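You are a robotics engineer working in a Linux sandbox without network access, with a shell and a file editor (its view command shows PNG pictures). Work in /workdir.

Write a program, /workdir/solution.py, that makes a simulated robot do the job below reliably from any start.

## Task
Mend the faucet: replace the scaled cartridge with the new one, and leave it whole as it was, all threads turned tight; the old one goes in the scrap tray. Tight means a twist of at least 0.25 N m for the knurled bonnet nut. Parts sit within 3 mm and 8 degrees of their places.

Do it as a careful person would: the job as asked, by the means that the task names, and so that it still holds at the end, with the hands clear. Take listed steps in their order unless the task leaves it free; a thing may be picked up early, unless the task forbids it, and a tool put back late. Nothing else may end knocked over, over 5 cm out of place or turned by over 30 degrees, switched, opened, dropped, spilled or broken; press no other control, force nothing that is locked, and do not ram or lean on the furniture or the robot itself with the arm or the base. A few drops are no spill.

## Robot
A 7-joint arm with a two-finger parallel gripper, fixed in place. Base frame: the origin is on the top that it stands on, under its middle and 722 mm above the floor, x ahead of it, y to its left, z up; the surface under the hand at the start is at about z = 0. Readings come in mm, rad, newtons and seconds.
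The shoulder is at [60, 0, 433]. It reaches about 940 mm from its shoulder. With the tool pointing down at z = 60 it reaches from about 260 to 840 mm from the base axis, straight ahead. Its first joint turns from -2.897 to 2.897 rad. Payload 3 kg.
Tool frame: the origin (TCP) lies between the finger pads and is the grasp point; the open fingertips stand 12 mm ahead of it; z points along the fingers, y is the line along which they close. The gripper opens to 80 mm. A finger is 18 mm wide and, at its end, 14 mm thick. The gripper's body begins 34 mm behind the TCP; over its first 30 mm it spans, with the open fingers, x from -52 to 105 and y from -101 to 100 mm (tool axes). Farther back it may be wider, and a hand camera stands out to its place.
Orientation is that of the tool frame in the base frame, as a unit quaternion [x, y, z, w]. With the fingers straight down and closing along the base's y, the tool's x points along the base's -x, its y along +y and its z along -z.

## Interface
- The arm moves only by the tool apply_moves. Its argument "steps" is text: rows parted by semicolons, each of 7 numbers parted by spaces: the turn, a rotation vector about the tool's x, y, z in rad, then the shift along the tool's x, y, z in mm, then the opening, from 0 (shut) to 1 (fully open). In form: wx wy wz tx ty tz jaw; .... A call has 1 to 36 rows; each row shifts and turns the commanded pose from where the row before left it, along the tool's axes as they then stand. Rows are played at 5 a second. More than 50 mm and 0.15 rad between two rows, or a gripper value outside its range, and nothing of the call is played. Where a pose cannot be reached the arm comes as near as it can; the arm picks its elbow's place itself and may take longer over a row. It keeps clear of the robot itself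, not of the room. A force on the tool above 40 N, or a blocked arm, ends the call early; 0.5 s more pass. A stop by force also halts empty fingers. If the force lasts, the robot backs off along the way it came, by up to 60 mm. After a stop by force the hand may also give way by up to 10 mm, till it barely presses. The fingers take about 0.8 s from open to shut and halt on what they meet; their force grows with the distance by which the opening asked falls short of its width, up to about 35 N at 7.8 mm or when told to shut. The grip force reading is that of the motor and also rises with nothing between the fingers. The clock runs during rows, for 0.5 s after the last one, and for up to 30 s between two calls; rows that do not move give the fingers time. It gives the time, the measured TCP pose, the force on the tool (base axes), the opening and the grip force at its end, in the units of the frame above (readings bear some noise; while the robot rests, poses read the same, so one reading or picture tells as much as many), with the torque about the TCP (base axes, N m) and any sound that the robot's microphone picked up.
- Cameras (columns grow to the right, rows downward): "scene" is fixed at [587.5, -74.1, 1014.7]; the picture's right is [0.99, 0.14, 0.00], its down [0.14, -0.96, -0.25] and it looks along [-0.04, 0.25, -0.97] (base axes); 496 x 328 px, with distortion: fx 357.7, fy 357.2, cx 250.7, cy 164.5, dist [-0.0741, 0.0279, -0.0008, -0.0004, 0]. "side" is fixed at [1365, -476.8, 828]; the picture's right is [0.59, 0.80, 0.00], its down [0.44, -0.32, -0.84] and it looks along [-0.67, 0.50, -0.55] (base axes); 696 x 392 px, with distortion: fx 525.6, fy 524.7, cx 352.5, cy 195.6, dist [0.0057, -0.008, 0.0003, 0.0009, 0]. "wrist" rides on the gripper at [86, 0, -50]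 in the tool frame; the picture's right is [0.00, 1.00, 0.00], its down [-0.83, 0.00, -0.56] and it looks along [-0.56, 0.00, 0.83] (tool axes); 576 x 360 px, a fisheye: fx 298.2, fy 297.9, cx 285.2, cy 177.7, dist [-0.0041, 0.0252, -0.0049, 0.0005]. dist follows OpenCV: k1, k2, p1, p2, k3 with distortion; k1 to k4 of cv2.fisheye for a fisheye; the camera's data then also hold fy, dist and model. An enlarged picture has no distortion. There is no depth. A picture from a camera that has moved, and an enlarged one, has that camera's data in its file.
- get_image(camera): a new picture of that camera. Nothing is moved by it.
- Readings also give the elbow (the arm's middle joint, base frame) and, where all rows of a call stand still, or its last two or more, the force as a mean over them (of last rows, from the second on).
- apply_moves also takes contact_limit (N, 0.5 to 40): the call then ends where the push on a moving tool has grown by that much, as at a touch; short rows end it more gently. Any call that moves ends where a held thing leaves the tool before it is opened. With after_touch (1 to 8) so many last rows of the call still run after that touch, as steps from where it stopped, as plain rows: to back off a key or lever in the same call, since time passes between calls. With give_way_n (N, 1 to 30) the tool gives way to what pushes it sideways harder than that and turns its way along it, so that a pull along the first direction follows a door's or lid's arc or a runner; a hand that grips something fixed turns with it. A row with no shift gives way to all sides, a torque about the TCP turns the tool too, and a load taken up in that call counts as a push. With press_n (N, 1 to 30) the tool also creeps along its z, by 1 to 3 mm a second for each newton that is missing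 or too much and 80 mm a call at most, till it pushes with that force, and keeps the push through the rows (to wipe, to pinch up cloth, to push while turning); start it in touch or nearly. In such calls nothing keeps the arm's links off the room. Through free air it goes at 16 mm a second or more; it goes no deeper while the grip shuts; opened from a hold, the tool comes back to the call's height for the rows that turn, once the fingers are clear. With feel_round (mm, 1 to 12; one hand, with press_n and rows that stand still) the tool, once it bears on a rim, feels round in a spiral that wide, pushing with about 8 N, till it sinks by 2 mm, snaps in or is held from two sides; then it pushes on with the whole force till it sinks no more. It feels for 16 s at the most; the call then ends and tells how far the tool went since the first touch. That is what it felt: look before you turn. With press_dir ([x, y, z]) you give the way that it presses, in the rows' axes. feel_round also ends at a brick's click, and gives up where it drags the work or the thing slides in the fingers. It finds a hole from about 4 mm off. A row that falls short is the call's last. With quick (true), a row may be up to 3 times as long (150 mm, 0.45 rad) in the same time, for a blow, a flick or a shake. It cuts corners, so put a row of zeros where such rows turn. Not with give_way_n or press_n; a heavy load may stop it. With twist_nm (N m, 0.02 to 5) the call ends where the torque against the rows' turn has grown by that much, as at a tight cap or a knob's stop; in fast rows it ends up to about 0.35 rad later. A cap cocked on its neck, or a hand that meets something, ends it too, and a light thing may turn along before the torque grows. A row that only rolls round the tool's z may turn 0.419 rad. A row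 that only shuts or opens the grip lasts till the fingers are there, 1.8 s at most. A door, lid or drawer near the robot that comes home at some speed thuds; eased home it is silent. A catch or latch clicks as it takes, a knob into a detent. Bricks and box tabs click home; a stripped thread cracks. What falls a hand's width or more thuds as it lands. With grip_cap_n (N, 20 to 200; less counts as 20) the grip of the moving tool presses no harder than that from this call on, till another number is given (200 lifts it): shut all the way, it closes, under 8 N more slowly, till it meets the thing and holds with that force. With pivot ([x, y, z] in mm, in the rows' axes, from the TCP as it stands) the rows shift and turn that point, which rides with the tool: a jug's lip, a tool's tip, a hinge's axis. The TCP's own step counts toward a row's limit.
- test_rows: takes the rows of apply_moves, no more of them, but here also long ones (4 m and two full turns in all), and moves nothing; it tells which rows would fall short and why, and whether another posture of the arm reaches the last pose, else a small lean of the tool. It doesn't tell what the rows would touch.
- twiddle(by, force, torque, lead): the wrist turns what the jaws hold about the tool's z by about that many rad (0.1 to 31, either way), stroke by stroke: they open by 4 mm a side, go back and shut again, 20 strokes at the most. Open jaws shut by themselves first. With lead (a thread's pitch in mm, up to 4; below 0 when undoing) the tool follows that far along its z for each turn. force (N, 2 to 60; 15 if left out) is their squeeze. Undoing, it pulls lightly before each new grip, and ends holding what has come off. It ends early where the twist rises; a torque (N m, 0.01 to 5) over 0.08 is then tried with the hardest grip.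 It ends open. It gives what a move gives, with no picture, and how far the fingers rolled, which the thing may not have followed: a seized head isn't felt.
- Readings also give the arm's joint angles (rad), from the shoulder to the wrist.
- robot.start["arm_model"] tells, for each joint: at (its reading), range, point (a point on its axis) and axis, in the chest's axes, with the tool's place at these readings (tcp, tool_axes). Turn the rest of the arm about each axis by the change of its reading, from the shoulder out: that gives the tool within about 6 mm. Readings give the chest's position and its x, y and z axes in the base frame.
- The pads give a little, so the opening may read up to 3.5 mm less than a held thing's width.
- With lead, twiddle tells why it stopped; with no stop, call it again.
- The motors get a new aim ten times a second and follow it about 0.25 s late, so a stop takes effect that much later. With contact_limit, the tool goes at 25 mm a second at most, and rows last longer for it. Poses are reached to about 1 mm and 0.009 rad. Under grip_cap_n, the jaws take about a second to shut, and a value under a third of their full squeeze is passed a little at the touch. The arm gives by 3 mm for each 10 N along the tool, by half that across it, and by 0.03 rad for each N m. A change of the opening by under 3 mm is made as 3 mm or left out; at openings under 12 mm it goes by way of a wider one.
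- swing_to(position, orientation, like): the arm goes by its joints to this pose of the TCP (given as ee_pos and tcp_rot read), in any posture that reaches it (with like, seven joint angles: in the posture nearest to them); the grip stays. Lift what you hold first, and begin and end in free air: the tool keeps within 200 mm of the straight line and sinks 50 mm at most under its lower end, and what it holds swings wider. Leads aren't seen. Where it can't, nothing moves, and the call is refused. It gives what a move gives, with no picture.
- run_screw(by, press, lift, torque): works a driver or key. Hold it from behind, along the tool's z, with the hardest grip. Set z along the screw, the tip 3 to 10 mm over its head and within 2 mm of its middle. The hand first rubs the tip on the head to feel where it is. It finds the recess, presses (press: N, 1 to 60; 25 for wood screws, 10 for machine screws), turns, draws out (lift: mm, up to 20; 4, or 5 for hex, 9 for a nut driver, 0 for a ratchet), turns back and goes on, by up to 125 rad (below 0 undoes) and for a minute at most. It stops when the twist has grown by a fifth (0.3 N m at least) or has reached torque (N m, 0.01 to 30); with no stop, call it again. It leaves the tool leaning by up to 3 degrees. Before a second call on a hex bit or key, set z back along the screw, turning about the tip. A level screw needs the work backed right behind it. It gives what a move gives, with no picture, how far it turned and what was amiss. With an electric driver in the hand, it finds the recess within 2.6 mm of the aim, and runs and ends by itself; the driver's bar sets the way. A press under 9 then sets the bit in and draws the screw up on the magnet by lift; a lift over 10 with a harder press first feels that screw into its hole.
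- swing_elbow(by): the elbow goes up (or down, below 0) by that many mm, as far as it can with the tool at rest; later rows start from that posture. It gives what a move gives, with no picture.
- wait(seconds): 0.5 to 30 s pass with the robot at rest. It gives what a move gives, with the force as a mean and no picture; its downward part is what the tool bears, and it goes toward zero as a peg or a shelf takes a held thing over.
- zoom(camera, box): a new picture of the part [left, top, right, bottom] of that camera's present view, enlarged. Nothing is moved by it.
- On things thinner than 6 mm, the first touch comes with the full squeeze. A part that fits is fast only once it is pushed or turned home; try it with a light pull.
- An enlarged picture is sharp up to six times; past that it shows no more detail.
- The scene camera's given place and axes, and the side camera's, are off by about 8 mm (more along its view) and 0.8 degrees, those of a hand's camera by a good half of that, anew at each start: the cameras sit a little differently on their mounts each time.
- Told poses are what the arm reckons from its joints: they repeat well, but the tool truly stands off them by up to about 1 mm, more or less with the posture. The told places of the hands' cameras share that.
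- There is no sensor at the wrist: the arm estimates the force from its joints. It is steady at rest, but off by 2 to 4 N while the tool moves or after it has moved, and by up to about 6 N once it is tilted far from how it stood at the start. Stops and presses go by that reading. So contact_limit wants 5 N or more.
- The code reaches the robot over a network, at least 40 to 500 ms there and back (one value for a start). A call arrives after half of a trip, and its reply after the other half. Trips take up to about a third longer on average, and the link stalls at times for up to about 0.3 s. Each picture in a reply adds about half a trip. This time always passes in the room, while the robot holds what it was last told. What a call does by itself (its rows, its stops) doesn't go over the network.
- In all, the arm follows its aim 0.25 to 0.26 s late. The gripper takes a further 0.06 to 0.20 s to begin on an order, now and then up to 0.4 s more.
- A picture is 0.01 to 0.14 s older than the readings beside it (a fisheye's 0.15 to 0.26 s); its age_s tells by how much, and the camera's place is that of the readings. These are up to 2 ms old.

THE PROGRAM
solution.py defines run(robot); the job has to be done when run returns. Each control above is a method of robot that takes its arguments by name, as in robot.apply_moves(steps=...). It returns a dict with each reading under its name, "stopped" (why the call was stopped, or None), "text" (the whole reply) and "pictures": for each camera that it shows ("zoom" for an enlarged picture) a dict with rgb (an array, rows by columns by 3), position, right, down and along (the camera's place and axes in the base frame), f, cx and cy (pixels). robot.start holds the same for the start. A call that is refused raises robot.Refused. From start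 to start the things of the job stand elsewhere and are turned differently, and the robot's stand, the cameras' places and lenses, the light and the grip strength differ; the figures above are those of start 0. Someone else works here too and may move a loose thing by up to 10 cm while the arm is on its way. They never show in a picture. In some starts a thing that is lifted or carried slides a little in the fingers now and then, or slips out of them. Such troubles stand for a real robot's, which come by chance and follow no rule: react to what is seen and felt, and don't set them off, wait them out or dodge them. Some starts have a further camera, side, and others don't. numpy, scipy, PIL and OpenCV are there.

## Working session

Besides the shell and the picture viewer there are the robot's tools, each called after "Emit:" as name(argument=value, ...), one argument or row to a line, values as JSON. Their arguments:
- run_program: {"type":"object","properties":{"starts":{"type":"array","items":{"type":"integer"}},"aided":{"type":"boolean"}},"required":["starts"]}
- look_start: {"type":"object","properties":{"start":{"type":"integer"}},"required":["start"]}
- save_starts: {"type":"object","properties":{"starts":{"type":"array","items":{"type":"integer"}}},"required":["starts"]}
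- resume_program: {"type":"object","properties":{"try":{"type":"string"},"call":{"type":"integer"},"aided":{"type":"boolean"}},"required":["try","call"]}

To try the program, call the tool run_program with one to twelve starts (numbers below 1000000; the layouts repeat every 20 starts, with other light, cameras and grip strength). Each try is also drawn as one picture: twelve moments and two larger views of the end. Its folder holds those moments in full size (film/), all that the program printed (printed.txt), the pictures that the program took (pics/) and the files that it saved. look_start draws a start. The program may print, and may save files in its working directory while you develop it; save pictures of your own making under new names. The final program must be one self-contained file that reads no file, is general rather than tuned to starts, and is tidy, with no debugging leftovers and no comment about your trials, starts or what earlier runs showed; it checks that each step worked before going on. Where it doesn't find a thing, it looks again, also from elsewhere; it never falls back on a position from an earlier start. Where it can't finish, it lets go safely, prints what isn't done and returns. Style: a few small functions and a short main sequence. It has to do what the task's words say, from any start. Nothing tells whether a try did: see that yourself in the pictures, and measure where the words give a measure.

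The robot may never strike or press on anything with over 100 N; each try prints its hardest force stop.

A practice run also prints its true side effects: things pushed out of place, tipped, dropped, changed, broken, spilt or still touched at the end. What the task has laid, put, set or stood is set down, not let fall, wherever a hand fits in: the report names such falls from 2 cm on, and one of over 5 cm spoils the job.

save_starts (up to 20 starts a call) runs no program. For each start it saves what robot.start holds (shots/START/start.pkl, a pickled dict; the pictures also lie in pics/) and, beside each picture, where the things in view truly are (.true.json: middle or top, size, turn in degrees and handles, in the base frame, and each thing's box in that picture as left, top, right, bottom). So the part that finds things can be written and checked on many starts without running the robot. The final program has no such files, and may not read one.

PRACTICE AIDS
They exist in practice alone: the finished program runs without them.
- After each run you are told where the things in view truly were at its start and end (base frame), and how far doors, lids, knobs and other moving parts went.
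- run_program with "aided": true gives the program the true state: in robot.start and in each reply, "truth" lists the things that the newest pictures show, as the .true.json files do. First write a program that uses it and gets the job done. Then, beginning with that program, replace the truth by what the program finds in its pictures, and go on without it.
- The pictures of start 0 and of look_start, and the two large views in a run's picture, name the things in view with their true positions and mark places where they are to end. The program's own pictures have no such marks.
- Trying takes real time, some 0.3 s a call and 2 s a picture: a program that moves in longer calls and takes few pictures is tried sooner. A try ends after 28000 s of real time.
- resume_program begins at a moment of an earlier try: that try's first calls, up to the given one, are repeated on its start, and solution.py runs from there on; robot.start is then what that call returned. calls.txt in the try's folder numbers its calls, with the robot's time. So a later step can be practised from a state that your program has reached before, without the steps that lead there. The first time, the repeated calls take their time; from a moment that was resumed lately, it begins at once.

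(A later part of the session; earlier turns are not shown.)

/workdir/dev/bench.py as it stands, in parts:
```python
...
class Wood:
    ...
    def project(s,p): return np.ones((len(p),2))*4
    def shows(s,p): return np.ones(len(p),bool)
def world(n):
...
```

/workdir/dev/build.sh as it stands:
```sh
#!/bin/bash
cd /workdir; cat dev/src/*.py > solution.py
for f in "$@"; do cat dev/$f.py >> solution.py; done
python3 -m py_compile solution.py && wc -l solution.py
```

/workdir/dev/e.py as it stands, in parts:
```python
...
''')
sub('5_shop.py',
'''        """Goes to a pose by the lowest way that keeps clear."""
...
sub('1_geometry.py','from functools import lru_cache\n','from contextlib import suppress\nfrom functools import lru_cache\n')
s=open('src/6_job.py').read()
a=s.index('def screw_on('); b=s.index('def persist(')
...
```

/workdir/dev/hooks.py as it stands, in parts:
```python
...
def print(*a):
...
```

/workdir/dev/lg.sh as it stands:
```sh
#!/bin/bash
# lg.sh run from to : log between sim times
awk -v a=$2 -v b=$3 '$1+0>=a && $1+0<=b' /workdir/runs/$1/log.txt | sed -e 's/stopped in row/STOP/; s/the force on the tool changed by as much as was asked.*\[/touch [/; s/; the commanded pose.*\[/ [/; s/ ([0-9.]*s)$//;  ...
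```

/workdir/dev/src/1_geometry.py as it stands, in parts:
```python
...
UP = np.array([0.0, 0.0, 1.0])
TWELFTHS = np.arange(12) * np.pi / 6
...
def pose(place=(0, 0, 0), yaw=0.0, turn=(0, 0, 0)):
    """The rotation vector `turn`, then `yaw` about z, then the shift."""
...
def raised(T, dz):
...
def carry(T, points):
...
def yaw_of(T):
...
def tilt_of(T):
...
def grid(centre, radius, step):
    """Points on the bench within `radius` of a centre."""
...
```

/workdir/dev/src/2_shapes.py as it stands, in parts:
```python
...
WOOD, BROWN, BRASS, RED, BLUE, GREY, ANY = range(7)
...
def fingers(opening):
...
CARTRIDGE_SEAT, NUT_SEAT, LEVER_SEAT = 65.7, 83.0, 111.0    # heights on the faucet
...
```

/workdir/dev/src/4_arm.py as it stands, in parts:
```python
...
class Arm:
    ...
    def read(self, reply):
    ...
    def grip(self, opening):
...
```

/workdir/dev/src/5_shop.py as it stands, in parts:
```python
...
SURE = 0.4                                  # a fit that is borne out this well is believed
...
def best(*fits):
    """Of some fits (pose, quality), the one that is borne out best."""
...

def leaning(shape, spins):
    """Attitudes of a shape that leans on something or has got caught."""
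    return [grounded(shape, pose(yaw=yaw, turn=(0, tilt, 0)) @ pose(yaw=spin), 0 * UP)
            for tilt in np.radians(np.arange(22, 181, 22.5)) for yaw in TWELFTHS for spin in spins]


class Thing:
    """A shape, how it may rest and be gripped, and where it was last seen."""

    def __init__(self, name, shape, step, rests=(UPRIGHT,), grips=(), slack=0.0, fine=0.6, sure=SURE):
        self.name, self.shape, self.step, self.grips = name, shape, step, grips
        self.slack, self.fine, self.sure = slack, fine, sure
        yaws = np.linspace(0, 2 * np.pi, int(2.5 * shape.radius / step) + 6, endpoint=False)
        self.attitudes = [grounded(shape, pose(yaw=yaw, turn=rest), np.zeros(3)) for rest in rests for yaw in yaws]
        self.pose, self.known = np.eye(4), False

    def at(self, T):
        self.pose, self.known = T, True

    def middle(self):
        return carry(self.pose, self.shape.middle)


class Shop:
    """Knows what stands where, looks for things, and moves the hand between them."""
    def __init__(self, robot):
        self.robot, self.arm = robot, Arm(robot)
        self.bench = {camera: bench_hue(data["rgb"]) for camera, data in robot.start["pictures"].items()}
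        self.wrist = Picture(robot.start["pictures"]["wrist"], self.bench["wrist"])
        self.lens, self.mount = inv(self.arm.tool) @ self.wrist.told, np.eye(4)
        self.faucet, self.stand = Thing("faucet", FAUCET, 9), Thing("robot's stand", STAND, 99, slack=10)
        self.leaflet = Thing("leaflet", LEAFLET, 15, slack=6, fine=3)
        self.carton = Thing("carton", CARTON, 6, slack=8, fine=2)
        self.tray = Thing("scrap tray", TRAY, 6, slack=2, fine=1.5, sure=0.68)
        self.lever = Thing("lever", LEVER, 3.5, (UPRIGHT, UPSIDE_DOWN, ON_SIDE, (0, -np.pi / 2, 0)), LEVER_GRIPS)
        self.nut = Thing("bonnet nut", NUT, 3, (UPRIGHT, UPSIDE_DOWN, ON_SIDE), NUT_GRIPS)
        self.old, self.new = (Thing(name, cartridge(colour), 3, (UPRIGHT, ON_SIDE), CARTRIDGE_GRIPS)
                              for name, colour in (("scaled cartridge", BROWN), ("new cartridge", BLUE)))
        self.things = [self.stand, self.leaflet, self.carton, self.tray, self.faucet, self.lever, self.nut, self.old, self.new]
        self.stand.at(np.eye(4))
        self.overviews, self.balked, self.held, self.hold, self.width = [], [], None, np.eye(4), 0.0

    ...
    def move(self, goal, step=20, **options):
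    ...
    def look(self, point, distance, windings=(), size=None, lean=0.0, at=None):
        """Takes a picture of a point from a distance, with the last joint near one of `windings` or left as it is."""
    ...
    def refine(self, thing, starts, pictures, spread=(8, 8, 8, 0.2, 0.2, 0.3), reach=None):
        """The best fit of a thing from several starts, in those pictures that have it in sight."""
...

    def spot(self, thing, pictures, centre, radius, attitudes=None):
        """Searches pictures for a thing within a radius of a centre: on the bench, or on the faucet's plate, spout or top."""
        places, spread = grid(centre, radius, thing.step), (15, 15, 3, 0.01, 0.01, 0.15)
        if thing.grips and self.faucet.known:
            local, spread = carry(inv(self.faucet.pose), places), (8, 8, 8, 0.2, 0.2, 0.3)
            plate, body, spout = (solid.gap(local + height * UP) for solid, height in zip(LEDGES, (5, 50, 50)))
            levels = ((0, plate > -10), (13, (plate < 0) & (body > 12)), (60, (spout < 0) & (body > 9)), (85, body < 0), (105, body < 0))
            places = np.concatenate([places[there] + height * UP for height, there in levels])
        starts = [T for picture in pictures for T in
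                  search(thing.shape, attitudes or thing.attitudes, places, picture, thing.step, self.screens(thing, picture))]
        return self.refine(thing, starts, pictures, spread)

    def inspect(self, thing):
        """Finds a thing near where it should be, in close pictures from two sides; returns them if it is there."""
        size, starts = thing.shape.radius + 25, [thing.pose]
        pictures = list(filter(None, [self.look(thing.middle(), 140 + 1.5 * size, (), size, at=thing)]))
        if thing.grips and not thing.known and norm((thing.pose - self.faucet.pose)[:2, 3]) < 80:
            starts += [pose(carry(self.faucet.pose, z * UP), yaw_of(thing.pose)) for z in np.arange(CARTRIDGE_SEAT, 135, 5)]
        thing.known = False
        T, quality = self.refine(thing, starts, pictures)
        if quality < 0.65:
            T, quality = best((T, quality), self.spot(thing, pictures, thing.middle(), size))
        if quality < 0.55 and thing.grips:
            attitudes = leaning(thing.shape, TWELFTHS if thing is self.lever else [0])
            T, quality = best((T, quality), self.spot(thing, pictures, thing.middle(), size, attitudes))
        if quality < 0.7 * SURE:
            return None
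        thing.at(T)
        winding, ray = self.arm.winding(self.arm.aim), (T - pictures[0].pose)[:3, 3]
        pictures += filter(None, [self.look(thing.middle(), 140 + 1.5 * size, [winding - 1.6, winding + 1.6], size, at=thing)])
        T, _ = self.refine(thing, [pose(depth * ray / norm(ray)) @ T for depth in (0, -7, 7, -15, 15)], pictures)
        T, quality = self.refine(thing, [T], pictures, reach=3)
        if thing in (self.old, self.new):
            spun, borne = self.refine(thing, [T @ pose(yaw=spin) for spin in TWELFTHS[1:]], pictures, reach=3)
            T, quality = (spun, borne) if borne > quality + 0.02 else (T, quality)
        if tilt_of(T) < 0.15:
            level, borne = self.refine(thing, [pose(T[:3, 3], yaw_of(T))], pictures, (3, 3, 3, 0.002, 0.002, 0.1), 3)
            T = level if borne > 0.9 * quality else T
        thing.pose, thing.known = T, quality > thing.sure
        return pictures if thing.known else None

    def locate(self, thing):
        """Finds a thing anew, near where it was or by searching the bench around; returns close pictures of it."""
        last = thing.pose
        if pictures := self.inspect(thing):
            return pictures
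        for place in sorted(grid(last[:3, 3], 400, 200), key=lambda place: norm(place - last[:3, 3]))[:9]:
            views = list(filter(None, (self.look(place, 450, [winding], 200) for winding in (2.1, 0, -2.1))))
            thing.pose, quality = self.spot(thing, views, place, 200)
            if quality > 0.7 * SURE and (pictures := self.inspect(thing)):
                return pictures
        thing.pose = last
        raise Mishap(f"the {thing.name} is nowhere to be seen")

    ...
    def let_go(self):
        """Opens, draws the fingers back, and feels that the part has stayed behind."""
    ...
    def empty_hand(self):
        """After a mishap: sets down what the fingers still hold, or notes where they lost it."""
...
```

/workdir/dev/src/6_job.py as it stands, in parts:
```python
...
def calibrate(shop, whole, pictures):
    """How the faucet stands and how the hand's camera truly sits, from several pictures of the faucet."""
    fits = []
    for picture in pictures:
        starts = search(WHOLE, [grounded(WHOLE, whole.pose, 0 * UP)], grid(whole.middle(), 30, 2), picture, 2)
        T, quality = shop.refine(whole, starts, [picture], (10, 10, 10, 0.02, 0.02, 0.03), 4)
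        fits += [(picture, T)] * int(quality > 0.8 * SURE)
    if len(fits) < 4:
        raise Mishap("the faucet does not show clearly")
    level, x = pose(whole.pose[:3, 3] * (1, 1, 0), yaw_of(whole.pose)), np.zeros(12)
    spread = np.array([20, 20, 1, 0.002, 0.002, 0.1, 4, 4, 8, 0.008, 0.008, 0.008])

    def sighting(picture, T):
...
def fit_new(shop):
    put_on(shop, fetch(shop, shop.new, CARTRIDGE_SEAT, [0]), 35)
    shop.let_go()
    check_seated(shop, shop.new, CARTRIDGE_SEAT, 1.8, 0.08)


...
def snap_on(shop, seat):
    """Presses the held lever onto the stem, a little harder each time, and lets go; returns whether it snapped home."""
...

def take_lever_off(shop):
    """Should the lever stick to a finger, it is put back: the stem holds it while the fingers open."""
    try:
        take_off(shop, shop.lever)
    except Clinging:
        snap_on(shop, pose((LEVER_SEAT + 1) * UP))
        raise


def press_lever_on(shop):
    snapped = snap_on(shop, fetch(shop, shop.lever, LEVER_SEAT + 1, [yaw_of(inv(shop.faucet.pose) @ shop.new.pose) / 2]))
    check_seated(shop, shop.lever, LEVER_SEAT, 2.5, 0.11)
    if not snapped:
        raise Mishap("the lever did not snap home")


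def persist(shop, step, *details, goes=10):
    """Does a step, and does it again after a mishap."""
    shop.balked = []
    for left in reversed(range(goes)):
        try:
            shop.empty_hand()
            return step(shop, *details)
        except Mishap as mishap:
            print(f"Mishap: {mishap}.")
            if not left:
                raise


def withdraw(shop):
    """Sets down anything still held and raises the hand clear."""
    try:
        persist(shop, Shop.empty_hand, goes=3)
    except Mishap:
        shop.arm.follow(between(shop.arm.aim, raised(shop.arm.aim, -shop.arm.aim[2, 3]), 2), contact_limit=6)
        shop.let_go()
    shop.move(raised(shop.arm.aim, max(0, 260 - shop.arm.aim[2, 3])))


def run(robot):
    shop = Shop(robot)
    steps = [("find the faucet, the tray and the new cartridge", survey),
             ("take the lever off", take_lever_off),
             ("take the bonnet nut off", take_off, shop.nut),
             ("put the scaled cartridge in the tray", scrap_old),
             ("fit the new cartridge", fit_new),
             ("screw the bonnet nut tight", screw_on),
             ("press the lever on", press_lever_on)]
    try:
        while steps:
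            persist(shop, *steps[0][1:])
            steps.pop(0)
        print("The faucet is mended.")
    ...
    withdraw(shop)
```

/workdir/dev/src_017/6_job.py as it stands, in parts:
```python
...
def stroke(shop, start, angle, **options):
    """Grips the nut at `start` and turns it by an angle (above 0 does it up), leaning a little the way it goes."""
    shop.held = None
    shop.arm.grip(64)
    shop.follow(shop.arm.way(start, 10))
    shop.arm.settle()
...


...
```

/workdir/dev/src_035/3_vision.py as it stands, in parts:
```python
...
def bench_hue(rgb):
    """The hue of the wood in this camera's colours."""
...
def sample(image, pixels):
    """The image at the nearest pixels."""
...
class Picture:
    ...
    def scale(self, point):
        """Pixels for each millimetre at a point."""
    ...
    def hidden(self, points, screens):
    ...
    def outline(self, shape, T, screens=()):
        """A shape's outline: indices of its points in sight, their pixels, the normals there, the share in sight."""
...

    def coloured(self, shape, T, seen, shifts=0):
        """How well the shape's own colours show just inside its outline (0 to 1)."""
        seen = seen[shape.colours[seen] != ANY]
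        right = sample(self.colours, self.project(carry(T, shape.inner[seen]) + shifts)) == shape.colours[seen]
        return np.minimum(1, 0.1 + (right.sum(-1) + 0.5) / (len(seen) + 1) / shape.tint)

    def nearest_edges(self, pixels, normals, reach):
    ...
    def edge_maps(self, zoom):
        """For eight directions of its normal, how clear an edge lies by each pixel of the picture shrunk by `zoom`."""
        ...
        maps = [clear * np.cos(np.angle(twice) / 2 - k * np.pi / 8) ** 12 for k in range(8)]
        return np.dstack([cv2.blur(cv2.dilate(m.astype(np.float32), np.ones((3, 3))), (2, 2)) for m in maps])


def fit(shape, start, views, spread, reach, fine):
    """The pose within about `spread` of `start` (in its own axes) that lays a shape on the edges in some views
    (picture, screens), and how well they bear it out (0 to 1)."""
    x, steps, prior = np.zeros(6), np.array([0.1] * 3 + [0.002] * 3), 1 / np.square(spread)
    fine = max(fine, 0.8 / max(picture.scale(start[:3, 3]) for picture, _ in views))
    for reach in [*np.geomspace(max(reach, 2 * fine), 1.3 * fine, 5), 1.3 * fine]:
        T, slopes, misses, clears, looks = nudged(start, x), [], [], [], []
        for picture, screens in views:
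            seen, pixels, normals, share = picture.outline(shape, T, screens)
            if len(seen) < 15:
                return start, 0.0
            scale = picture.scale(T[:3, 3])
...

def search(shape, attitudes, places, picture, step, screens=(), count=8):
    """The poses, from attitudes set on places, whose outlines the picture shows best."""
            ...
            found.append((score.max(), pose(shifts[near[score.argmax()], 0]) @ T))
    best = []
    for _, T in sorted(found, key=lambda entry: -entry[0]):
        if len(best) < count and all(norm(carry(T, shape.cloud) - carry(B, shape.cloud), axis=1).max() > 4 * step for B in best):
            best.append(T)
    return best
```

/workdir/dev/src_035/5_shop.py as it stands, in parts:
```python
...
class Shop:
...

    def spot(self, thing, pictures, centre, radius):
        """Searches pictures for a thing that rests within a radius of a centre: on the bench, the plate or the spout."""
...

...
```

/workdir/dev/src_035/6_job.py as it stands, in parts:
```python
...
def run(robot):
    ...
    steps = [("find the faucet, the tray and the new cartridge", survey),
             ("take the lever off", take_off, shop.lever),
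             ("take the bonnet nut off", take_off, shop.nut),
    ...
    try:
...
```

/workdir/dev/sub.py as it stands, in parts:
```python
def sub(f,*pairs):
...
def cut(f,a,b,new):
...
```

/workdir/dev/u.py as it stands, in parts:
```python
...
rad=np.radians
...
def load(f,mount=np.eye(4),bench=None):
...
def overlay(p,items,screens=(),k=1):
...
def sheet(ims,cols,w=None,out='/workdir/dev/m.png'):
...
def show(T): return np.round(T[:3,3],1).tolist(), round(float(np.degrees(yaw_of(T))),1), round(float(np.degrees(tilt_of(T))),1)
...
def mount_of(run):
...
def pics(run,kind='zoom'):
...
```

```bash
cd /workdir; grep "DROP\|PRINT\| take \|line_up\|contact_limit\|feel" runs/043_start68/log.txt | sed -e 's/stopped in row/STOP/; s/the force on the tool changed by as much as was asked.*\[/touch [/; s/; the commanded pose.*\[/ [/; s/ ([0-9.]*s)$//; s/, .press_dir.: \[[^]]*\]//; s/ T \[[^]]*\]//' | awk '$1>300' | cut -c1-150 | head -52
```

```text
 331.9 c177   > {'contact_limit': 8} [724.3, 195.1, 44.6] h-121 l0 w39.2 F [-0.7, -0.5, 2.1]  []
 333.1 c178 take new cartridge w23.0 hold [-0.1, 0.8, 45.7] h-0 l0 hand [724.4, 195.1, 44.8] h-121 l0
 344.1 c186 line_up hold [-0.8, 0.9, 45.6] h1 l-0 goal [571.6, 135.1, 111.6] h-179 l-0
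 347.4 c187   > {'contact_limit': 10} [573.1, 134.6, 119.8] h-179 l-0 w23.0 F [0.0, -0.5, 2.0] STOP 14: touch []
 364.6 c188   > {'press_n': 10, 'feel_round': 3} [573.9, 134.9, 119.4] h-178 l1 w23.0 F [-1.8, -1.5, 4.1]  []
 365.7 c189   > {'contact_limit': 6} [573.7, 135.0, 119.5] h-178 l1 w23.0 F [-1.3, -0.8, 1.5] STOP 2: touch []
 372.9 c197 line_up hold [-0.8, 0.7, 45.9] h4 l-1 goal [571.7, 135.1, 111.9] h-176 l-1
 376.1 c198   > {'contact_limit': 10} [572.7, 135.2, 120.2] h-177 l-1 w23.0 F [-2.3, 1.7, 3.3] STOP 13: touch []
 393.3 c199   > {'press_n': 10, 'feel_round': 3} [573.2, 135.2, 119.8] h-177 l1 w23.0 F [4.7, 1.9, 8.1]  []
 394.5 c200   > {'contact_limit': 6} [573.1, 135.3, 119.9] h-177 l1 w23.0 F [4.0, -0.2, 2.6] STOP 3: touch []
 401.5 c208 line_up hold [-0.8, 0.6, 45.6] h5 l-0 goal [571.4, 135.2, 111.6] h-176 l-1
 404.7 c209   > {'contact_limit': 10} [572.7, 135.0, 120.1] h-176 l-0 w23.0 F [0.5, 0.3, 4.1] STOP 13: touch []
 421.9 c210   > {'press_n': 10, 'feel_round': 3} [573.8, 134.5, 119.2] h-175 l2 w23.0 F [-1.7, 7.6, 8.0]  []
 422.9 c211   > {'contact_limit': 6} [573.8, 134.7, 119.2] h-175 l2 w23.0 F [-0.7, 0.2, 2.0] STOP 2: touch []
 422.9 c211 PRINT Mishap: the new cartridge does not go on.
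 434.1 c215   > {'contact_limit': 6} [541.8, 347.8, 44.7] h-90 l-1 w23.0 F [-0.9, -0.1, 3.3] STOP 29: touch []
 453.7 c230   > {'contact_limit': 8} [541.3, 347.2, 46.3] h-147 l0 w39.2 F [0.2, -1.2, 2.8]  []
 455.1 c231 take new cartridge w22.7 hold [-0.2, 0.0, 46.0] h120 l0 hand [541.3, 347.3, 46.3] h-147 l0
 468.0 c240 line_up hold [0.0, 1.0, 45.5] h122 l0 goal [571.0, 135.3, 111.5] h-59 l0
 471.1 c241   > {'contact_limit': 10} [571.3, 135.0, 121.8] h-59 l0 w22.7 F [-1.8, 2.1, 1.8] STOP 12: touch []
 476.7 c242   > {'press_n': 10, 'feel_round': 3} [569.4, 134.8, 120.8] h-59 l0 w22.7 F [-0.5, 0.5, 3.4] STOP 4: it sank and bears again, or is held fr
 477.8 c243   > {'contact_limit': 6} [569.4, 134.8, 120.7] h-59 l0 w22.7 F [-0.7, 1.2, 3.0] STOP 3: touch []
 483.9 c250 line_up hold [0.1, 0.8, 45.8] h120 l-1 goal [570.9, 135.2, 111.8] h-61 l-1
 487.1 c251   > {'contact_limit': 10} [571.0, 134.9, 121.6] h-61 l-1 w22.7 F [-0.3, 0.5, 1.5] STOP 13: touch []
 496.3 c252   > {'press_n': 10, 'feel_round': 3} [569.3, 135.0, 120.7] h-61 l0 w23.0 F [-0.1, -1.6, 2.7] STOP 4: it sank and bears again, or is held f
 497.4 c253   > {'contact_limit': 6} [569.3, 135.0, 120.7] h-61 l0 w23.0 F [-0.5, -1.2, 3.0] STOP 3: touch []
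 504.4 c261 line_up hold [0.3, 1.0, 45.1] h119 l-1 goal [570.8, 135.3, 111.1] h-62 l-1
 507.5 c262   > {'contact_limit': 10} [570.4, 135.4, 121.3] h-62 l-1 w23.0 F [-0.6, 0.2, 1.9] STOP 12: touch []
 524.4 c263   > {'press_n': 10, 'feel_round': 3} [569.7, 134.8, 120.2] h-64 l-1 w23.0 F [2.2, -1.9, 11.8]  []
 525.6 c264   > {'contact_limit': 6} [569.9, 134.7, 120.7] h-64 l-1 w23.0 F [3.5, 0.9, 2.3] STOP 3: touch []
 525.6 c264 PRINT Mishap: the new cartridge does not go on.
 536.1 c268   > {'contact_limit': 6} [537.2, 347.1, 46.3] h-90 l-1 w23.0 F [-0.1, -0.9, 1.9] STOP 26: touch []
 555.0 c283   > {'contact_limit': 8} [537.1, 347.2, 46.0] h-149 l0 w39.2 F [0.1, 0.3, 2.5]  []
 556.4 c284 take new cartridge w23.0 hold [0.4, 0.6, 46.0] h150 l-0 hand [537.0, 347.3, 46.1] h-149 l-0
 560.4 c285 PRINT Mishap: the new cartridge slipped in the fingers.
 568.1 c289   > {'contact_limit': 6} [540.1, 346.9, 61.7] h-90 l0 w9.0 F [0.5, 0.1, 2.5] STOP 18: touch []
 586.8 c304   > {'contact_limit': 8} [539.2, 346.9, 45.8] h-151 l0 w39.6 F [-1.9, 0.9, 1.4]  []
 588.0 c305 take new cartridge w23.0 hold [-0.2, 0.1, 45.1] h120 l0 hand [539.2, 346.8, 45.7] h-151 l0
 601.9 c315 line_up hold [0.5, 0.8, 44.5] h118 l1 goal [570.5, 135.3, 110.5] h-63 l1
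 605.8 c316   > {'contact_limit': 10} [571.2, 135.0, 111.5] h-63 l1 w23.0 F [-0.6, -1.6, 2.1] STOP 16: touch []
 632.5 c338   > {'contact_limit': 8} [418.9, 288.4, 41.3] h-150 l0 w68.0 F [-2.5, -0.4, 2.6] STOP 5: touch []
 633.2 c339 PRINT Mishap: the hand met something on its way to the bonnet nut.
 647.3 c352   > {'contact_limit': 8} [419.5, 288.5, 40.5] h-120 l0 w68.0 F [-1.4, 0.9, 1.7] STOP 5: touch []
 648.3 c353 PRINT Mishap: the hand met something on its way to the bonnet nut.
 664.4 c366   > {'contact_limit': 8} [419.5, 288.5, 40.4] h180 l0 w68.0 F [-0.3, 1.1, 3.6] STOP 5: touch []
 665.4 c367 PRINT Mishap: the hand met something on its way to the bonnet nut.
 679.9 c380   > {'contact_limit': 8} [419.6, 288.8, 15.1] h-90 l0 w68.0 F [0.1, -0.1, 3.1]  []
 681.8 c381 take bonnet nut w51.8 hold [-0.6, -0.5, 14.9] h0 l0 hand [419.5, 288.8, 15.1] h-90 l0
 694.4 c390 line_up hold [-0.8, 0.5, 15.1] h0 l0 goal [571.7, 136.6, 103.4] h-120 l0
 699.3 c391   > {'contact_limit': 10} [571.9, 136.3, 103.3] h-120 l0 w51.8 F [-1.9, 0.1, 3.1] STOP 22: touch []
 838.1 c455   > {'contact_limit': 8} [391.8, 335.5, 15.9] h-136 l-0 w60.1 F [-0.1, -0.4, 3.9]  []
 839.8 c456 take lever w43.9 hold [0.4, -0.1, 18.0] h45 l-0 hand [391.7, 335.4, 15.8] h-136 l-0
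```

```bash
cd /workdir; for r in 043_start71 043_start73 043_start75 043_start76 036_start56 036_start60; do echo $r; grep -B12 "has been moved" runs/$r/log.txt | grep "refine\|choose" | tail -3 | cut -c1-170; grep -A12 "has been moved" runs/$r/log.txt | grep "p2" | head -1 | cut -c1-130; done; python3 - <<'EOF'
import glob,re,numpy as np,collections
Q=collections.defaultdict(list)
for f in glob.glob('/workdir/runs/036_*/log.txt')+glob.glob('/workdir/runs/043_*/log.txt'):
    L=open(f).read().split('\n')
    for i,l in enumerate(L):
        m=re.search(r' take (.*) w\d',l)
        if m:
            r=[x for x in L[:i] if 'refine '+m[1] in x]
            Q[m[1]+' confirm'].append(float(re.search(r' q([0-9.]+)',r[-1])[1]))
            r=[x for x in r if ' p2 ' in x]; Q[m[1]].append(max(float(re.search(r' q([0-9.]+)',x)[1]) for x in r[-2:]))
for k,v in sorted(Q.items()): print(k,len(v),np.sort(v)[:8],np.median(v))
EOF
```

```text
043_start71
 385.1 c220 refine bonnet nut n1 p2 [301.3, 518.2, 11.8] y-34.2 t23.4 q0.41 (0.0s)
 385.1 c220 choose bonnet nut hold [0.0, 0.0, 18.5] h0 l0 hand [308.4, 516.2, 28.7] h-33 l-22 goal [264.4, 571.8, 88.2] y-59.7 t0.0 by [264.4, 571.8, 106.7] h-60 l-0 (0.8
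 391.8 c225 refine bonnet nut n1 p1 [301.6, 517.8, 11.6] y-34.3 t23.4 q0.28 (0.0s)
 398.9 c231 refine bonnet nut n5 p2 [309.2, 516.3, 14.6] y-32.1 t0.2 q0.62 (0.2s)
043_start73
 289.8 c143 refine new cartridge n1 p2 [712.7, 304.6, 0.4] y-144.7 t0.0 q0.79 (0.1s)
 289.8 c143 choose new cartridge hold [0.0, 0.0, 46.0] h0 l0 hand [712.7, 304.6, 46.4] h-145 l0 goal [519.1, 235.4, 66.3] y-179.9 t0.0 by [519.1, 235.4, 112.3] h-180 l0 (
 297.3 c148 refine new cartridge n1 p1 [712.7, 304.6, 0.4] y-144.8 t0.0 q0.01 (0.0s)
043_start75
 514.4 c282 refine bonnet nut n1 p2 [299.2, 500.1, 0.3] y-88.3 t0.0 q0.88 (0.0s)
 514.4 c282 choose bonnet nut hold [0.0, 0.0, 15.5] h-30 l0 hand [299.2, 500.1, 15.8] h-118 l-0 goal [329.1, 351.3, 88.1] y-44.7 t0.0 by [329.1, 351.2, 103.6] h-75 l-0 (1
 520.5 c287 refine bonnet nut n1 p1 [299.2, 500.0, 0.3] y-88.3 t0.0 q0.00 (0.0s)
 526.8 c293 refine bonnet nut n5 p2 [308.8, 557.8, 25.8] y-27.1 t91.6 q0.24 (0.2s)
043_start76
 581.8 c323 choose lever None (13.7s)
 581.8 c323 choose lever hold [0.3, 7.8, 4.5] h87 l-120 hand [310.1, 482.2, 71.7] h91 l28 goal [26.4, 529.5, 66.3] y-87.5 t65.0 by [25.6, 529.5, 75.3] h0 l-55 (14.7s)
 616.9 c328 refine lever n1 p1 [309.8, 491.2, 71.4] y4.0 t147.8 q0.00 (0.0s)
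 640.1 c334 refine lever n5 p2 [256.2, 539.9, 68.0] y-153.1 t107.4 q0.14 (0.2s)
036_start56
 355.2 c135 refine new cartridge n1 p2 [296.1, 659.5, 0.4] y62.9 t0.0 q0.79 (0.1s)
 355.2 c135 choose new cartridge hold [0.0, 0.0, 46.0] h-30 l0 hand [296.1, 659.5, 46.4] h33 l0 goal [307.4, 498.1, 65.7] y-135.0 t0.0 by [307.4, 498.1, 111.7] h-165 l0 (
 366.3 c139 refine new cartridge n1 p1 [296.0, 659.8, 0.4] y63.0 t0.0 q0.01 (0.0s)
036_start60
 463.0 c187 refine bonnet nut n1 p2 [531.2, 164.7, 76.0] y-55.0 t0.0 q0.36 (0.0s)
 463.0 c187 choose bonnet nut hold [2.7, -1.5, 18.0] h-30 l-20 hand [531.5, 161.4, 94.5] h-85 l-26 goal [530.3, 164.2, 88.3] y-90.2 t0.0 by [528.7, 161.6, 106.2] h-120 l-
 471.5 c191 refine bonnet nut n1 p1 [530.8, 166.1, 76.9] y-55.4 t5.9 q0.27 (0.0s)
 478.9 c195 refine bonnet nut n5 p2 [530.9, 164.5, 95.6] y-54.8 t17.1 q0.88 (0.2s)
bonnet nut 65 [0.53 0.61 0.67 0.72 0.72 0.73 0.74 0.75] 0.87
bonnet nut confirm 65 [0.45 0.47 0.74 0.75 0.76 0.78 0.79 0.8 ] 0.89
lever 55 [0.59 0.6  0.6  0.65 0.65 0.66 0.66 0.66] 0.76
lever confirm 55 [0.52 0.58 0.59 0.6  0.6  0.61 0.62 0.63] 0.71
new cartridge 35 [0.61 0.61 0.69 0.7  0.7  0.71 0.71 0.71] 0.75
new cartridge confirm 35 [0.63 0.64 0.68 0.69 0.7  0.71 0.74 0.74] 0.76
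scaled cartridge 33 [0.63 0.63 0.65 0.69 0.7  0.7  0.7  0.7 ] 0.74
scaled cartridge confirm 33 [0.6  0.68 0.69 0.69 0.69 0.69 0.7  0.7 ] 0.75
```

```bash
cd /workdir; rm -f dev/m.png; grep calibrate runs/043_start68/log.txt | cut -c1-140; dev/lg.sh 043_start68 336 375 140 | grep refine; cat > /tmp/v.py <<'EOF'
exec(open('/workdir/dev/u.py').read())
P,F=pics('043_start68'); ks=list(P); sel=[]
for k in ks:
    p=P[k](); 
    if norm(p.pose[:2,3]-F[:2,3])<110 and 170<p.pose[2,3]<215 and (p.colours==BLUE).mean()>0.01: sel.append(k)
print(sel)
sheet([P[k]().data['rgb'][...,::-1] for k in (sel[0],sel[1],sel[3],sel[6])],4,400)
EOF
python3 /tmp/v.py
```

```text
  26.0 c17 calibrate mount [-3.27 -0.04 -4.33] [ 0.24 -0.45 -0.24] F [570.6, 136.7, 0.3] y179.6 t0.1 (1.2s)
 340.9 c183 refine new cartridge n3 p1 [569.6, 136.6, 101.2] y178.5 t0.0 q0.74
 340.9 c183 refine faucet n1 p1 [570.8, 136.1, 0.3] y179.6 t0.1 q0.63
 369.5 c194 refine new cartridge n3 p1 [569.9, 137.1, 101.2] y176.6 t0.9 q0.74
 369.5 c194 refine faucet n1 p1 [570.9, 135.9, 0.3] y179.6 t0.1 q0.63
[68, 215, 228, 240, 274, 285, 297, 354, 432, 511]
```

View /workdir/dev/m.png

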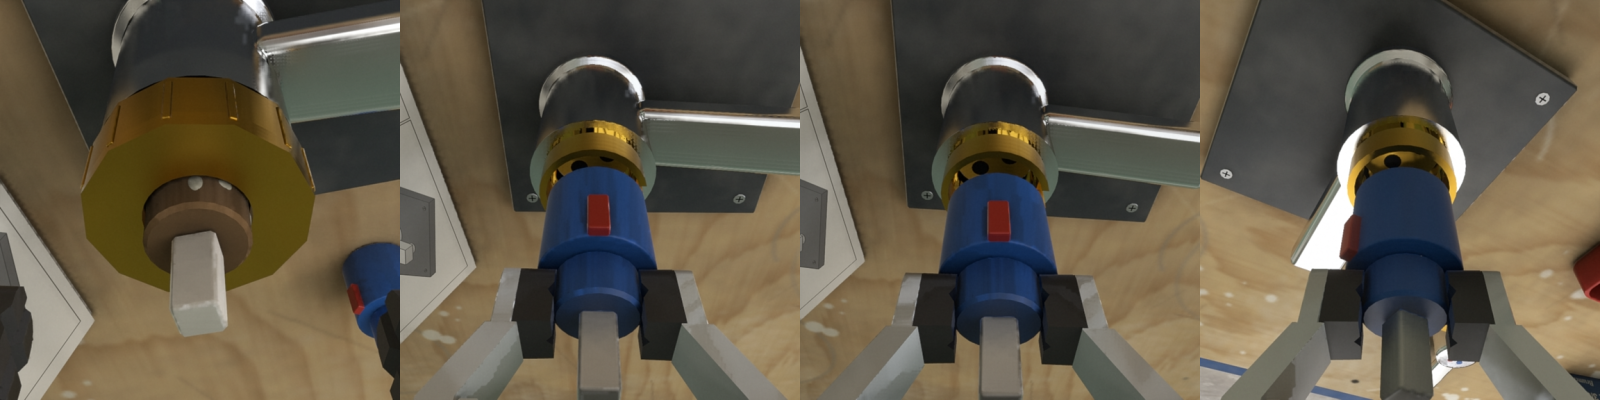

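```bash
cd /workdir; cat > /tmp/e5.py <<'EOF'
exec(open('/workdir/dev/sub.py').read())
sub('3_vision.py',
'''    def coloured(self, shape, T, seen, shifts=0):
        """How well the shape's own colours show just inside its outline (0 to 1)."""
        seen = seen[shape.colours[seen] != ANY]
        right = sample(self.colours, self.project(carry(T, shape.inner[seen]) + shifts)) == shape.colours[seen]
        return np.minimum(1, 0.1 + (right.sum(-1) + 0.5) / (len(seen) + 1) / shape.tint)
''','''    def agrees(self, shape, T, seen, shifts=0):
        """Whether the shape's own colour shows just inside each of some points of its outline."""
        return sample(self.colours, self.project(carry(T, shape.inner[seen]) + shifts)) == shape.colours[seen]

    def coloured(self, shape, T, seen, shifts=0):
        """How well the shape's own colours show (0 to 1)."""
        seen = seen[shape.colours[seen] != ANY]
        return np.minimum(1, 0.1 + (self.agrees(shape, T, seen, shifts).sum(-1) + 0.5) / (len(seen) + 1) / shape.tint)
''',
'''        return np.dstack([cv2.blur(cv2.dilate(m.astype(np.float32), np.ones((3, 3))), (2, 2)) for m in maps])
''','''        return np.dstack([cv2.blur(cv2.dilate(m.astype(np.float32), np.ones((3, 3))), (2, 2)) for m in maps])

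    def match(self, shape, T, shifts, zoom, maps):
        """How well the colours and the edge maps show a shape's outline at each of some shifts from a pose."""
        seen, _, normals, _ = self.outline(shape, T, None)
        few = slice(None, None, len(seen) // 60 + 1)
        scores = self.coloured(shape, T, seen[::len(seen) // 25 + 1], shifts)
        near = scores > 0.7 * scores.max()
        pixels = self.project(carry(T, shape.points[seen[few]]) + shifts[near])
        ways = np.round(np.arctan2(normals[few, 1], normals[few, 0]) * 8 / np.pi).astype(int) % 8
        u, v = (np.clip((pixels[..., k] + 0.5) * zoom, 0, maps.shape[1 - k] - 1).astype(int) for k in (0, 1))
        scores[near] *= (maps[v, u, ways] * self.shows(pixels)).mean(1)
        return scores * near
''')
cut('3_vision.py','def search(','    best = []','''def search(shape, attitudes, places, views, step, count=8):
    """The poses, from attitudes set on places, whose outlines some views (picture, screens) together show best."""
    middles, colour, likely, found = places + shape.middle[2] * UP, shape.colours[shape.colours != ANY][0], True, []
    for picture, screens in views:
        size = int(shape.radius * np.median([picture.scale(m) for m in middles[::50]]) / 2) + 1
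        share = sample(cv2.blur(np.float32(picture.colours == colour), (size, size)), picture.project(middles))
        likely = likely & (share > 0.3 * shape.tint) & ~picture.hidden(middles, screens)
    places = places[likely]
    tiles = np.unique((places - middles.min(0) * (1, 1, 0)) // 300, axis=0, return_inverse=True)[1].ravel()
    for tile in (places[tiles == k] for k in np.unique(tiles)):
        centre = tile.mean(0)
        zooms = [(picture, min(1, 2 / step / picture.scale(centre))) for picture, _ in views]
        maps, shifts = [(picture, zoom, picture.edge_maps(zoom)) for picture, zoom in zooms], (tile - centre)[:, None]
        for T in (pose(centre) @ attitude for attitude in attitudes):
            scores = np.prod([picture.match(shape, T, shifts, zoom, edges) for picture, zoom, edges in maps], axis=0)
            found.append((scores.max(), pose(shifts[scores.argmax(), 0]) @ T))
''')
sub('3_vision.py','''    best = []
''','''    poses = []
''','''if len(best) < count and''','if len(poses) < count and','for B in best):\n            best.append(T)\n    return best','for B in poses):\n            poses.append(T)\n    return poses')
sub('6_job.py','grid(whole.middle(), 30, 2), picture, 2)','grid(whole.middle(), 30, 2), [(picture, ())], 2)')
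cut('5_shop.py','def leaning(','class Thing','')
sub('5_shop.py','centre, radius, attitudes=None):','centre, radius):',
'search(thing.shape, attitudes or thing.attitudes, places, picture, thing.step, self.screens(thing, picture))]','search(thing.shape, thing.attitudes, places, [(picture, self.screens(thing, picture))], thing.step)]',
'LEVER_GRIPS)','LEVER_GRIPS, sure=0.5)','NUT_GRIPS)','NUT_GRIPS, sure=0.5)','CARTRIDGE_GRIPS)','CARTRIDGE_GRIPS, sure=0.5)')
cut('5_shop.py','    def inspect(','    def locate(','''    def puzzle_out(self, part, pictures, ray):
        """Searches two close pictures together for a part that leans or is caught somehow, anywhere along a line of sight."""
        shape, middle = part.shape, part.middle()
        attitudes = [pose(shape.middle[2] * UP, yaw, (0, tilt, 0)) @ pose(yaw=spin) @ pose(-shape.middle)
                     for tilt in np.radians(np.arange(0, 181, 20)) for yaw in TWELFTHS[:12 if np.sin(tilt) > 0.1 else 1]
                     for spin in (np.radians(np.arange(0, 360, 15)) if part is self.lever else [0])]
        places = np.concatenate([grid(middle + ray * (z - middle[2]) / ray[2], 28, 4) + (z - shape.middle[2]) * UP
                                 for z in range(10, 150, 4)])
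        starts = search(shape, attitudes, places, [(picture, ()) for picture in pictures], 4, 16)
        return self.refine(part, starts, pictures)

    def spin_by_lug(self, part, T, pictures):
        """A cartridge's pose, turned about its axis to where the pictures show its red lug."""
        def redness(T):
            outlines = [(picture, picture.outline(part.shape, T, self.screens(part, picture))[0]) for picture in pictures]
            return sum((picture.agrees(part.shape, T, seen[part.shape.colours[seen] == RED]) - 0.3).sum() for picture, seen in outlines)
        return max((T @ pose(yaw=spin) for spin in np.radians(np.arange(0, 360, 6))), key=redness)

    def inspect(self, thing):
        """Finds a thing near where it should be, in close pictures from two sides; returns them if it is there."""
        size, starts = thing.shape.radius + 25, [thing.pose]
        pictures = list(filter(None, [self.look(thing.middle(), 140 + 1.5 * size, (), size, at=thing)]))
        if thing.grips and not thing.known and norm((thing.pose - self.faucet.pose)[:2, 3]) < 80:
            starts += [pose(carry(self.faucet.pose, z * UP), yaw_of(thing.pose)) for z in np.arange(CARTRIDGE_SEAT, 135, 5)]
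        thing.known = False
        T, quality = self.refine(thing, starts, pictures)
        if quality < 0.65:
            T, quality = best((T, quality), self.spot(thing, pictures, thing.middle(), size))
            size += 30
        if quality < 0.7 * SURE:
            return None
        thing.at(T)
        winding, ray = self.arm.winding(self.arm.aim), thing.middle() - pictures[0].pose[:3, 3]
        pictures += filter(None, [self.look(thing.middle(), 140 + 1.5 * size, [winding - 1.6, winding + 1.6], size, at=thing)])
        T, quality = self.refine(thing, starts + [pose(depth * ray / norm(ray)) @ T for depth in (0, -7, 7, -15, 15)], pictures)
        if quality < 0.58 and thing.grips:
            T, quality = best((T, quality), self.puzzle_out(thing, pictures, ray))
        if thing in (self.old, self.new):
            T = self.spin_by_lug(thing, T, pictures)
        T, quality = self.refine(thing, [T], pictures, reach=3)
        if tilt_of(T) < 0.15:
            level, borne = self.refine(thing, [pose(T[:3, 3], yaw_of(T))], pictures, (3, 3, 3, 0.002, 0.002, 0.1), 3)
            T = level if borne > 0.9 * quality else T
        thing.pose, thing.known = T, quality > thing.sure
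        return pictures if thing.known else None

''')
cut('6_job.py','def take_lever_off','def press_lever_on','')
sub('6_job.py','("take the lever off", take_lever_off)','("take the lever off", take_off, shop.lever)',
'''def persist(''','''def free_hand(shop):
    """Empties the hand. A lever that sticks to a finger is put on the stem, which holds it back while the fingers open."""
    try:
        shop.empty_hand()
    except Clinging:
        snap_on(shop, pose((LEVER_SEAT + 1) * UP))


def persist(''','            shop.empty_hand()\n            return step','            free_hand(shop)\n            return step',
'''        persist(shop, Shop.empty_hand, goes=3)''','''        persist(shop, free_hand, goes=3)''',
'''        shop.let_go()
    shop.move(raised(shop.arm.aim, max(0, 260''','''        shop.held = None
        shop.arm.grip(80)
    shop.move(raised(shop.arm.aim, max(0, 260''')
EOF
python3 /tmp/e5.py; cat >> dev/u.py <<'EOF'
def by_time(run):
    """wrist pictures (zoom or whole) in order, with the camera's place"""
    M,F=mount_of(run); bench=bench_hue(cv2.imread(f'/workdir/runs/{run}/pics/000_wrist.png')[...,::-1])
    return [(int(f.split('/')[-1].split('_')[0]),np.round(json.load(open(f[:-4]+'.json'))['position']).tolist()) for f in sorted(glob.glob(f'/workdir/runs/{run}/pics/*_zoom.png'))]
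def near_pics(run,hand,tol=110):
    return [(k,p) for k,p in by_time(run) if norm(np.array(p)-hand)<tol]
EOF
cat > /tmp/v.py <<'EOF'
exec(open('/workdir/dev/bench.py').read().split("if __name__")[0])
print(near_pics('043_start72',(524,-251,360),100)[:8]); print([x for x in by_time('043_start77')][:14]); print(near_pics('043_start68',(722,193,250),130)[:4],near_pics('043_start68',(541,347,250),130)[:9])
EOF
python3 /tmp/v.py
```

```text
[(6, [555.0, -293.0, 359.0]), (14, [542.0, -256.0, 344.0]), (21, [553.0, -168.0, 331.0]), (124, [469.0, -224.0, 284.0]), (166, [514.0, -280.0, 313.0]), (222, [481.0, -177.0, 361.0]), (242, [535.0, -272.0, 405.0]), (272, [509.0, -169.0, 405.0])]
[(3, [295.0, 474.0, 437.0]), (6, [279.0, 592.0, 350.0]), (10, [312.0, 692.0, 293.0]), (14, [246.0, 556.0, 334.0]), (17, [154.0, 424.0, 335.0]), (21, [158.0, 571.0, 321.0]), (32, [383.0, 635.0, 410.0]), (36, [320.0, 442.0, 383.0]), (42, [180.0, 518.0, 195.0]), (52, [136.0, 493.0, 387.0]), (56, [284.0, 474.0, 312.0]), (62, [283.0, 471.0, 320.0]), (66, [144.0, 515.0, 384.0]), (69, [43.0, 510.0, 405.0])]
[(10, [709.0, 175.0, 288.0]), (197, [820.0, 140.0, 238.0]), (201, [670.0, 100.0, 240.0])] [(21, [525.0, 244.0, 316.0]), (256, [541.0, 240.0, 240.0]), (259, [431.0, 350.0, 240.0]), (313, [538.0, 240.0, 242.0]), (316, [427.0, 349.0, 241.0]), (335, [541.0, 237.0, 256.0]), (338, [430.0, 347.0, 242.0]), (374, [504.0, 242.0, 208.0]), (403, [505.0, 241.0, 208.0])]
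```

```bash
cd /workdir; rm -f dev/m.png; cat > dev/replay.py <<'EOF'
exec(open('/workdir/dev/bench.py').read().split("if __name__")[0])
def replay(run,ks,name,prior,known,on=()):
    P,F=pics(run); shop=world(int(run.split('start')[1])%20); shop.faucet.at(F); part=getattr(shop,name)
    for n,h in on: getattr(shop,n).at(raised(F,h))
    ps=[P[k]() for k in ks]; it=iter(ps); shop.look=lambda *a,**k: next(it)
    for p in ps: p.screens=[(fingers(80),p.told@inv(shop.lens))]
    part.pose,part.known=prior if prior is not None else raised(F,111),known; t=time.process_time()
    r=shop.inspect(part); print(run,bool(r),show(part.pose),carry(part.pose,(0,0,32)).round(),round(shop.refine(part,[part.pose],ps,reach=3)[1],2),'%.0fs'%(time.process_time()-t))
    return [overlay(p,[(part.shape,part.pose)],p.screens) for p in ps]
EOF
cat > /tmp/v.py <<'EOF'
exec(open('/workdir/dev/replay.py').read())
ks=[k for k,_ in by_time('043_start72')]; k2=ks[ks.index(222)+1]
ims=replay('043_start72',(222,k2),'new',pose((535,-271,120),2.3),False)
ims+=replay('043_start77',(32,36),'lever',None,True,(('old',65.7),('nut',83)))
ims+=replay('043_start68',(197,201),'new',pose((722,193,0),rad(-121)),True)
sheet(ims,6,300)
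EOF
python3 /tmp/v.py
```

```text
043_start72 True ([523.2, -273.7, 98.0], 138.8, 63.0) [ 551. -267.  113.] 0.74 5s
043_start77 True ([264.8, 568.1, 110.9], -89.9, 0.0) [265. 568. 143.] 0.66 5s
043_start68 True ([723.4, 195.7, -1.0], -31.3, 0.0) [723. 196.  31.] 0.71 1s
```

View /workdir/dev/m.png

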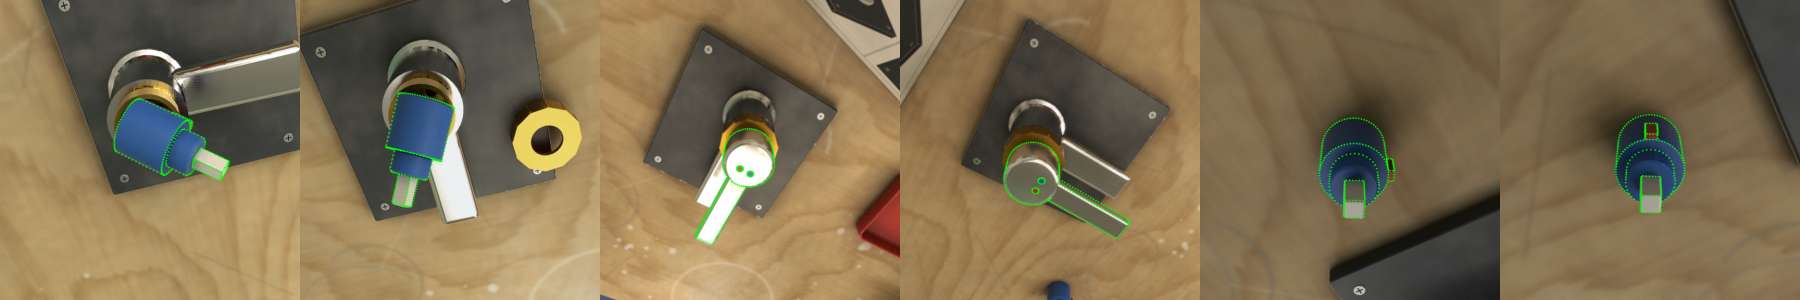

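```bash
cd /workdir; f() { grep -B$3 "$2" runs/$1/log.txt | grep -v " spot \|travel" | sed -e 's/stopped in row/STOP/; s/the force on the tool changed by as much as was asked.*\[/touch [/; s/; the commanded pose.*\[/ [/; s/ ([0-9.]*s)$//; s/, .press_dir.: \[[^]]*\]//; s/ T \[[^]]*\]//' | cut -c1-185; echo; }; f 043_start69 "does not go on" 24 | head -14; f 043_start67 "met something" 5; f 043_start68 "passed its limit" 2;  f 043_start71 "passed its limit" 2; f 036_start65 "passed its limit" 2; f 036_start65 "not sit right" 6
```

```text
 361.8 c201 refine bonnet nut n1 p1 [321.7, 482.9, 104.1] y-35.7 t0.0 q0.47
 365.1 c203   > {'contact_limit': 8} [322.0, 483.8, 119.6] h-125 l-0 w67.9 F [-0.2, 1.4, 0.7]  []
 366.5 c204 take bonnet nut w52.1 hold [-0.2, 0.8, 15.5] h-90 l-0 hand [322.0, 483.7, 119.6] h-125 l-0
 375.1 c210 refine bonnet nut n3 p1 [330.1, 489.4, 138.0] y16.6 t0.0 q0.40
 375.1 c210 refine faucet n1 p1 [329.9, 490.1, 0.8] y45.3 t0.0 q0.66
 378.2 c213 line_up hold [-0.0, 1.3, 14.8] h-91 l-0 goal [329.5, 491.4, 103.6] h-76 l-0
 380.6 c214   > {'contact_limit': 10} [328.9, 490.9, 137.6] h-76 l-0 w52.1 F [-0.6, 2.2, -1.9] STOP 9: touch []
 383.4 c215   > {'press_n': 10, 'feel_round': 3} [330.0, 490.0, 126.6] h-76 l1 w52.1 F [0.8, 2.5, -1.0] STOP 4: it sank and bears again, or is held from two sides []
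 384.6 c216   > {'contact_limit': 6} [330.1, 490.1, 126.6] h-76 l1 w52.1 F [0.3, 1.9, -1.0] STOP 3: touch []
 388.4 c221 refine bonnet nut n3 p1 [330.2, 490.8, 138.3] y14.6 t0.1 q0.44
 388.4 c221 refine faucet n1 p1 [329.5, 490.3, 0.8] y45.3 t0.0 q0.66
 391.5 c224 line_up hold [-0.0, 1.8, 14.4] h-90 l0 goal [329.0, 492.0, 103.2] h-75 l0
 393.8 c225   > {'contact_limit': 10} [329.7, 492.0, 137.7] h-75 l0 w52.1 F [1.0, 0.9, -0.6] STOP 9: touch []
 397.6 c226   > {'press_n': 10, 'feel_round': 3} [329.0, 490.1, 126.4] h-75 l1 w52.1 F [2.6, 2.6, 0.2] STOP 4: it sank and bears again, or is held from two sides []
 662.7 c325 choose lever None
 662.7 c325 choose lever hold [-1.0, -0.0, 3.1] h0 l170 hand [314.3, 331.6, 33.3] h-132 l-11 goal [486.4, 228.2, 29.1] y-120.0 t110.0 by [484.8, 225.3, 29.1] h-120 l60
 697.9 c330 refine lever n1 p1 [315.3, 332.1, 36.4] y126.0 t178.4 q0.32
 701.6 c332   > {'contact_limit': 8} [312.4, 330.0, 47.5] h-132 l-11 w60.0 F [-1.4, -0.1, 2.8] STOP 7: touch []
 703.0 c333 PRINT Mishap: the hand met something on its way to the lever.

 629.9 c336 refine bonnet nut n1 p1 [419.7, 287.8, 0.4] y-90.4 t0.0 q0.82
 632.5 c338   > {'contact_limit': 8} [418.9, 288.4, 41.3] h-150 l0 w68.0 F [-2.5, -0.4, 2.6] STOP 5: touch []
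 633.2 c339   > {} [419.1, 288.2, 40.5] h-150 l0 w68.0 F [-1.3, 0.5, 1.7] STOP 1: the force on the tool passed its limit at 40 N (the readings are from after the stop); the c []

 657.4 c362 line_up hold [0.8, 0.2, 15.4] h-45 l-0 goal [264.9, 570.8, 127.6] h-134 l-0
 660.7 c363   > {'contact_limit': 10} [264.8, 570.2, 127.7] h-134 l-0 w43.8 F [-0.2, -1.7, -1.0] STOP 13: touch []
 667.3 c367   > {} [265.3, 570.5, 126.2] h-134 l-0 w43.8 F [0.0, -1.4, -0.6] STOP 4: the force on the tool passed its limit at 40 N (the readings are from after the stop); the c ['heard


 432.5 c156 refine new cartridge n1 p1 [464.4, -204.6, 66.8] y131.5 t0.9 q0.79
 436.7 c158 refine new cartridge n5 p2 [464.5, -204.3, 66.5] y132.3 t0.6 q0.77
 436.7 c158 refine new cartridge n1 p2 [464.5, -204.3, 66.5] y131.9 t0.6 q0.77
 436.7 c158 refine new cartridge n11 p2 [464.7, -204.4, 66.5] y41.4 t0.7 q0.74
 436.7 c158 refine new cartridge n1 p2 [464.5, -204.0, 66.4] y130.4 t0.0 q0.76
 436.7 c158 PRINT Mishap: the new cartridge does not sit right.
```

```bash
cd /workdir; cp -r dev/src dev/src_044; sed -i "s/_wrapm(Shop, 'spot'.*/_wrapm(Shop, 'puzzle_out', lambda r, s, th, *a, **k: th.name)\n_wrapm(Shop, 'snap', lambda r, s, *a, **k: None)/" dev/hooks.py; dev/build.sh hooks drops
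```

```text
1295 solution.py
```

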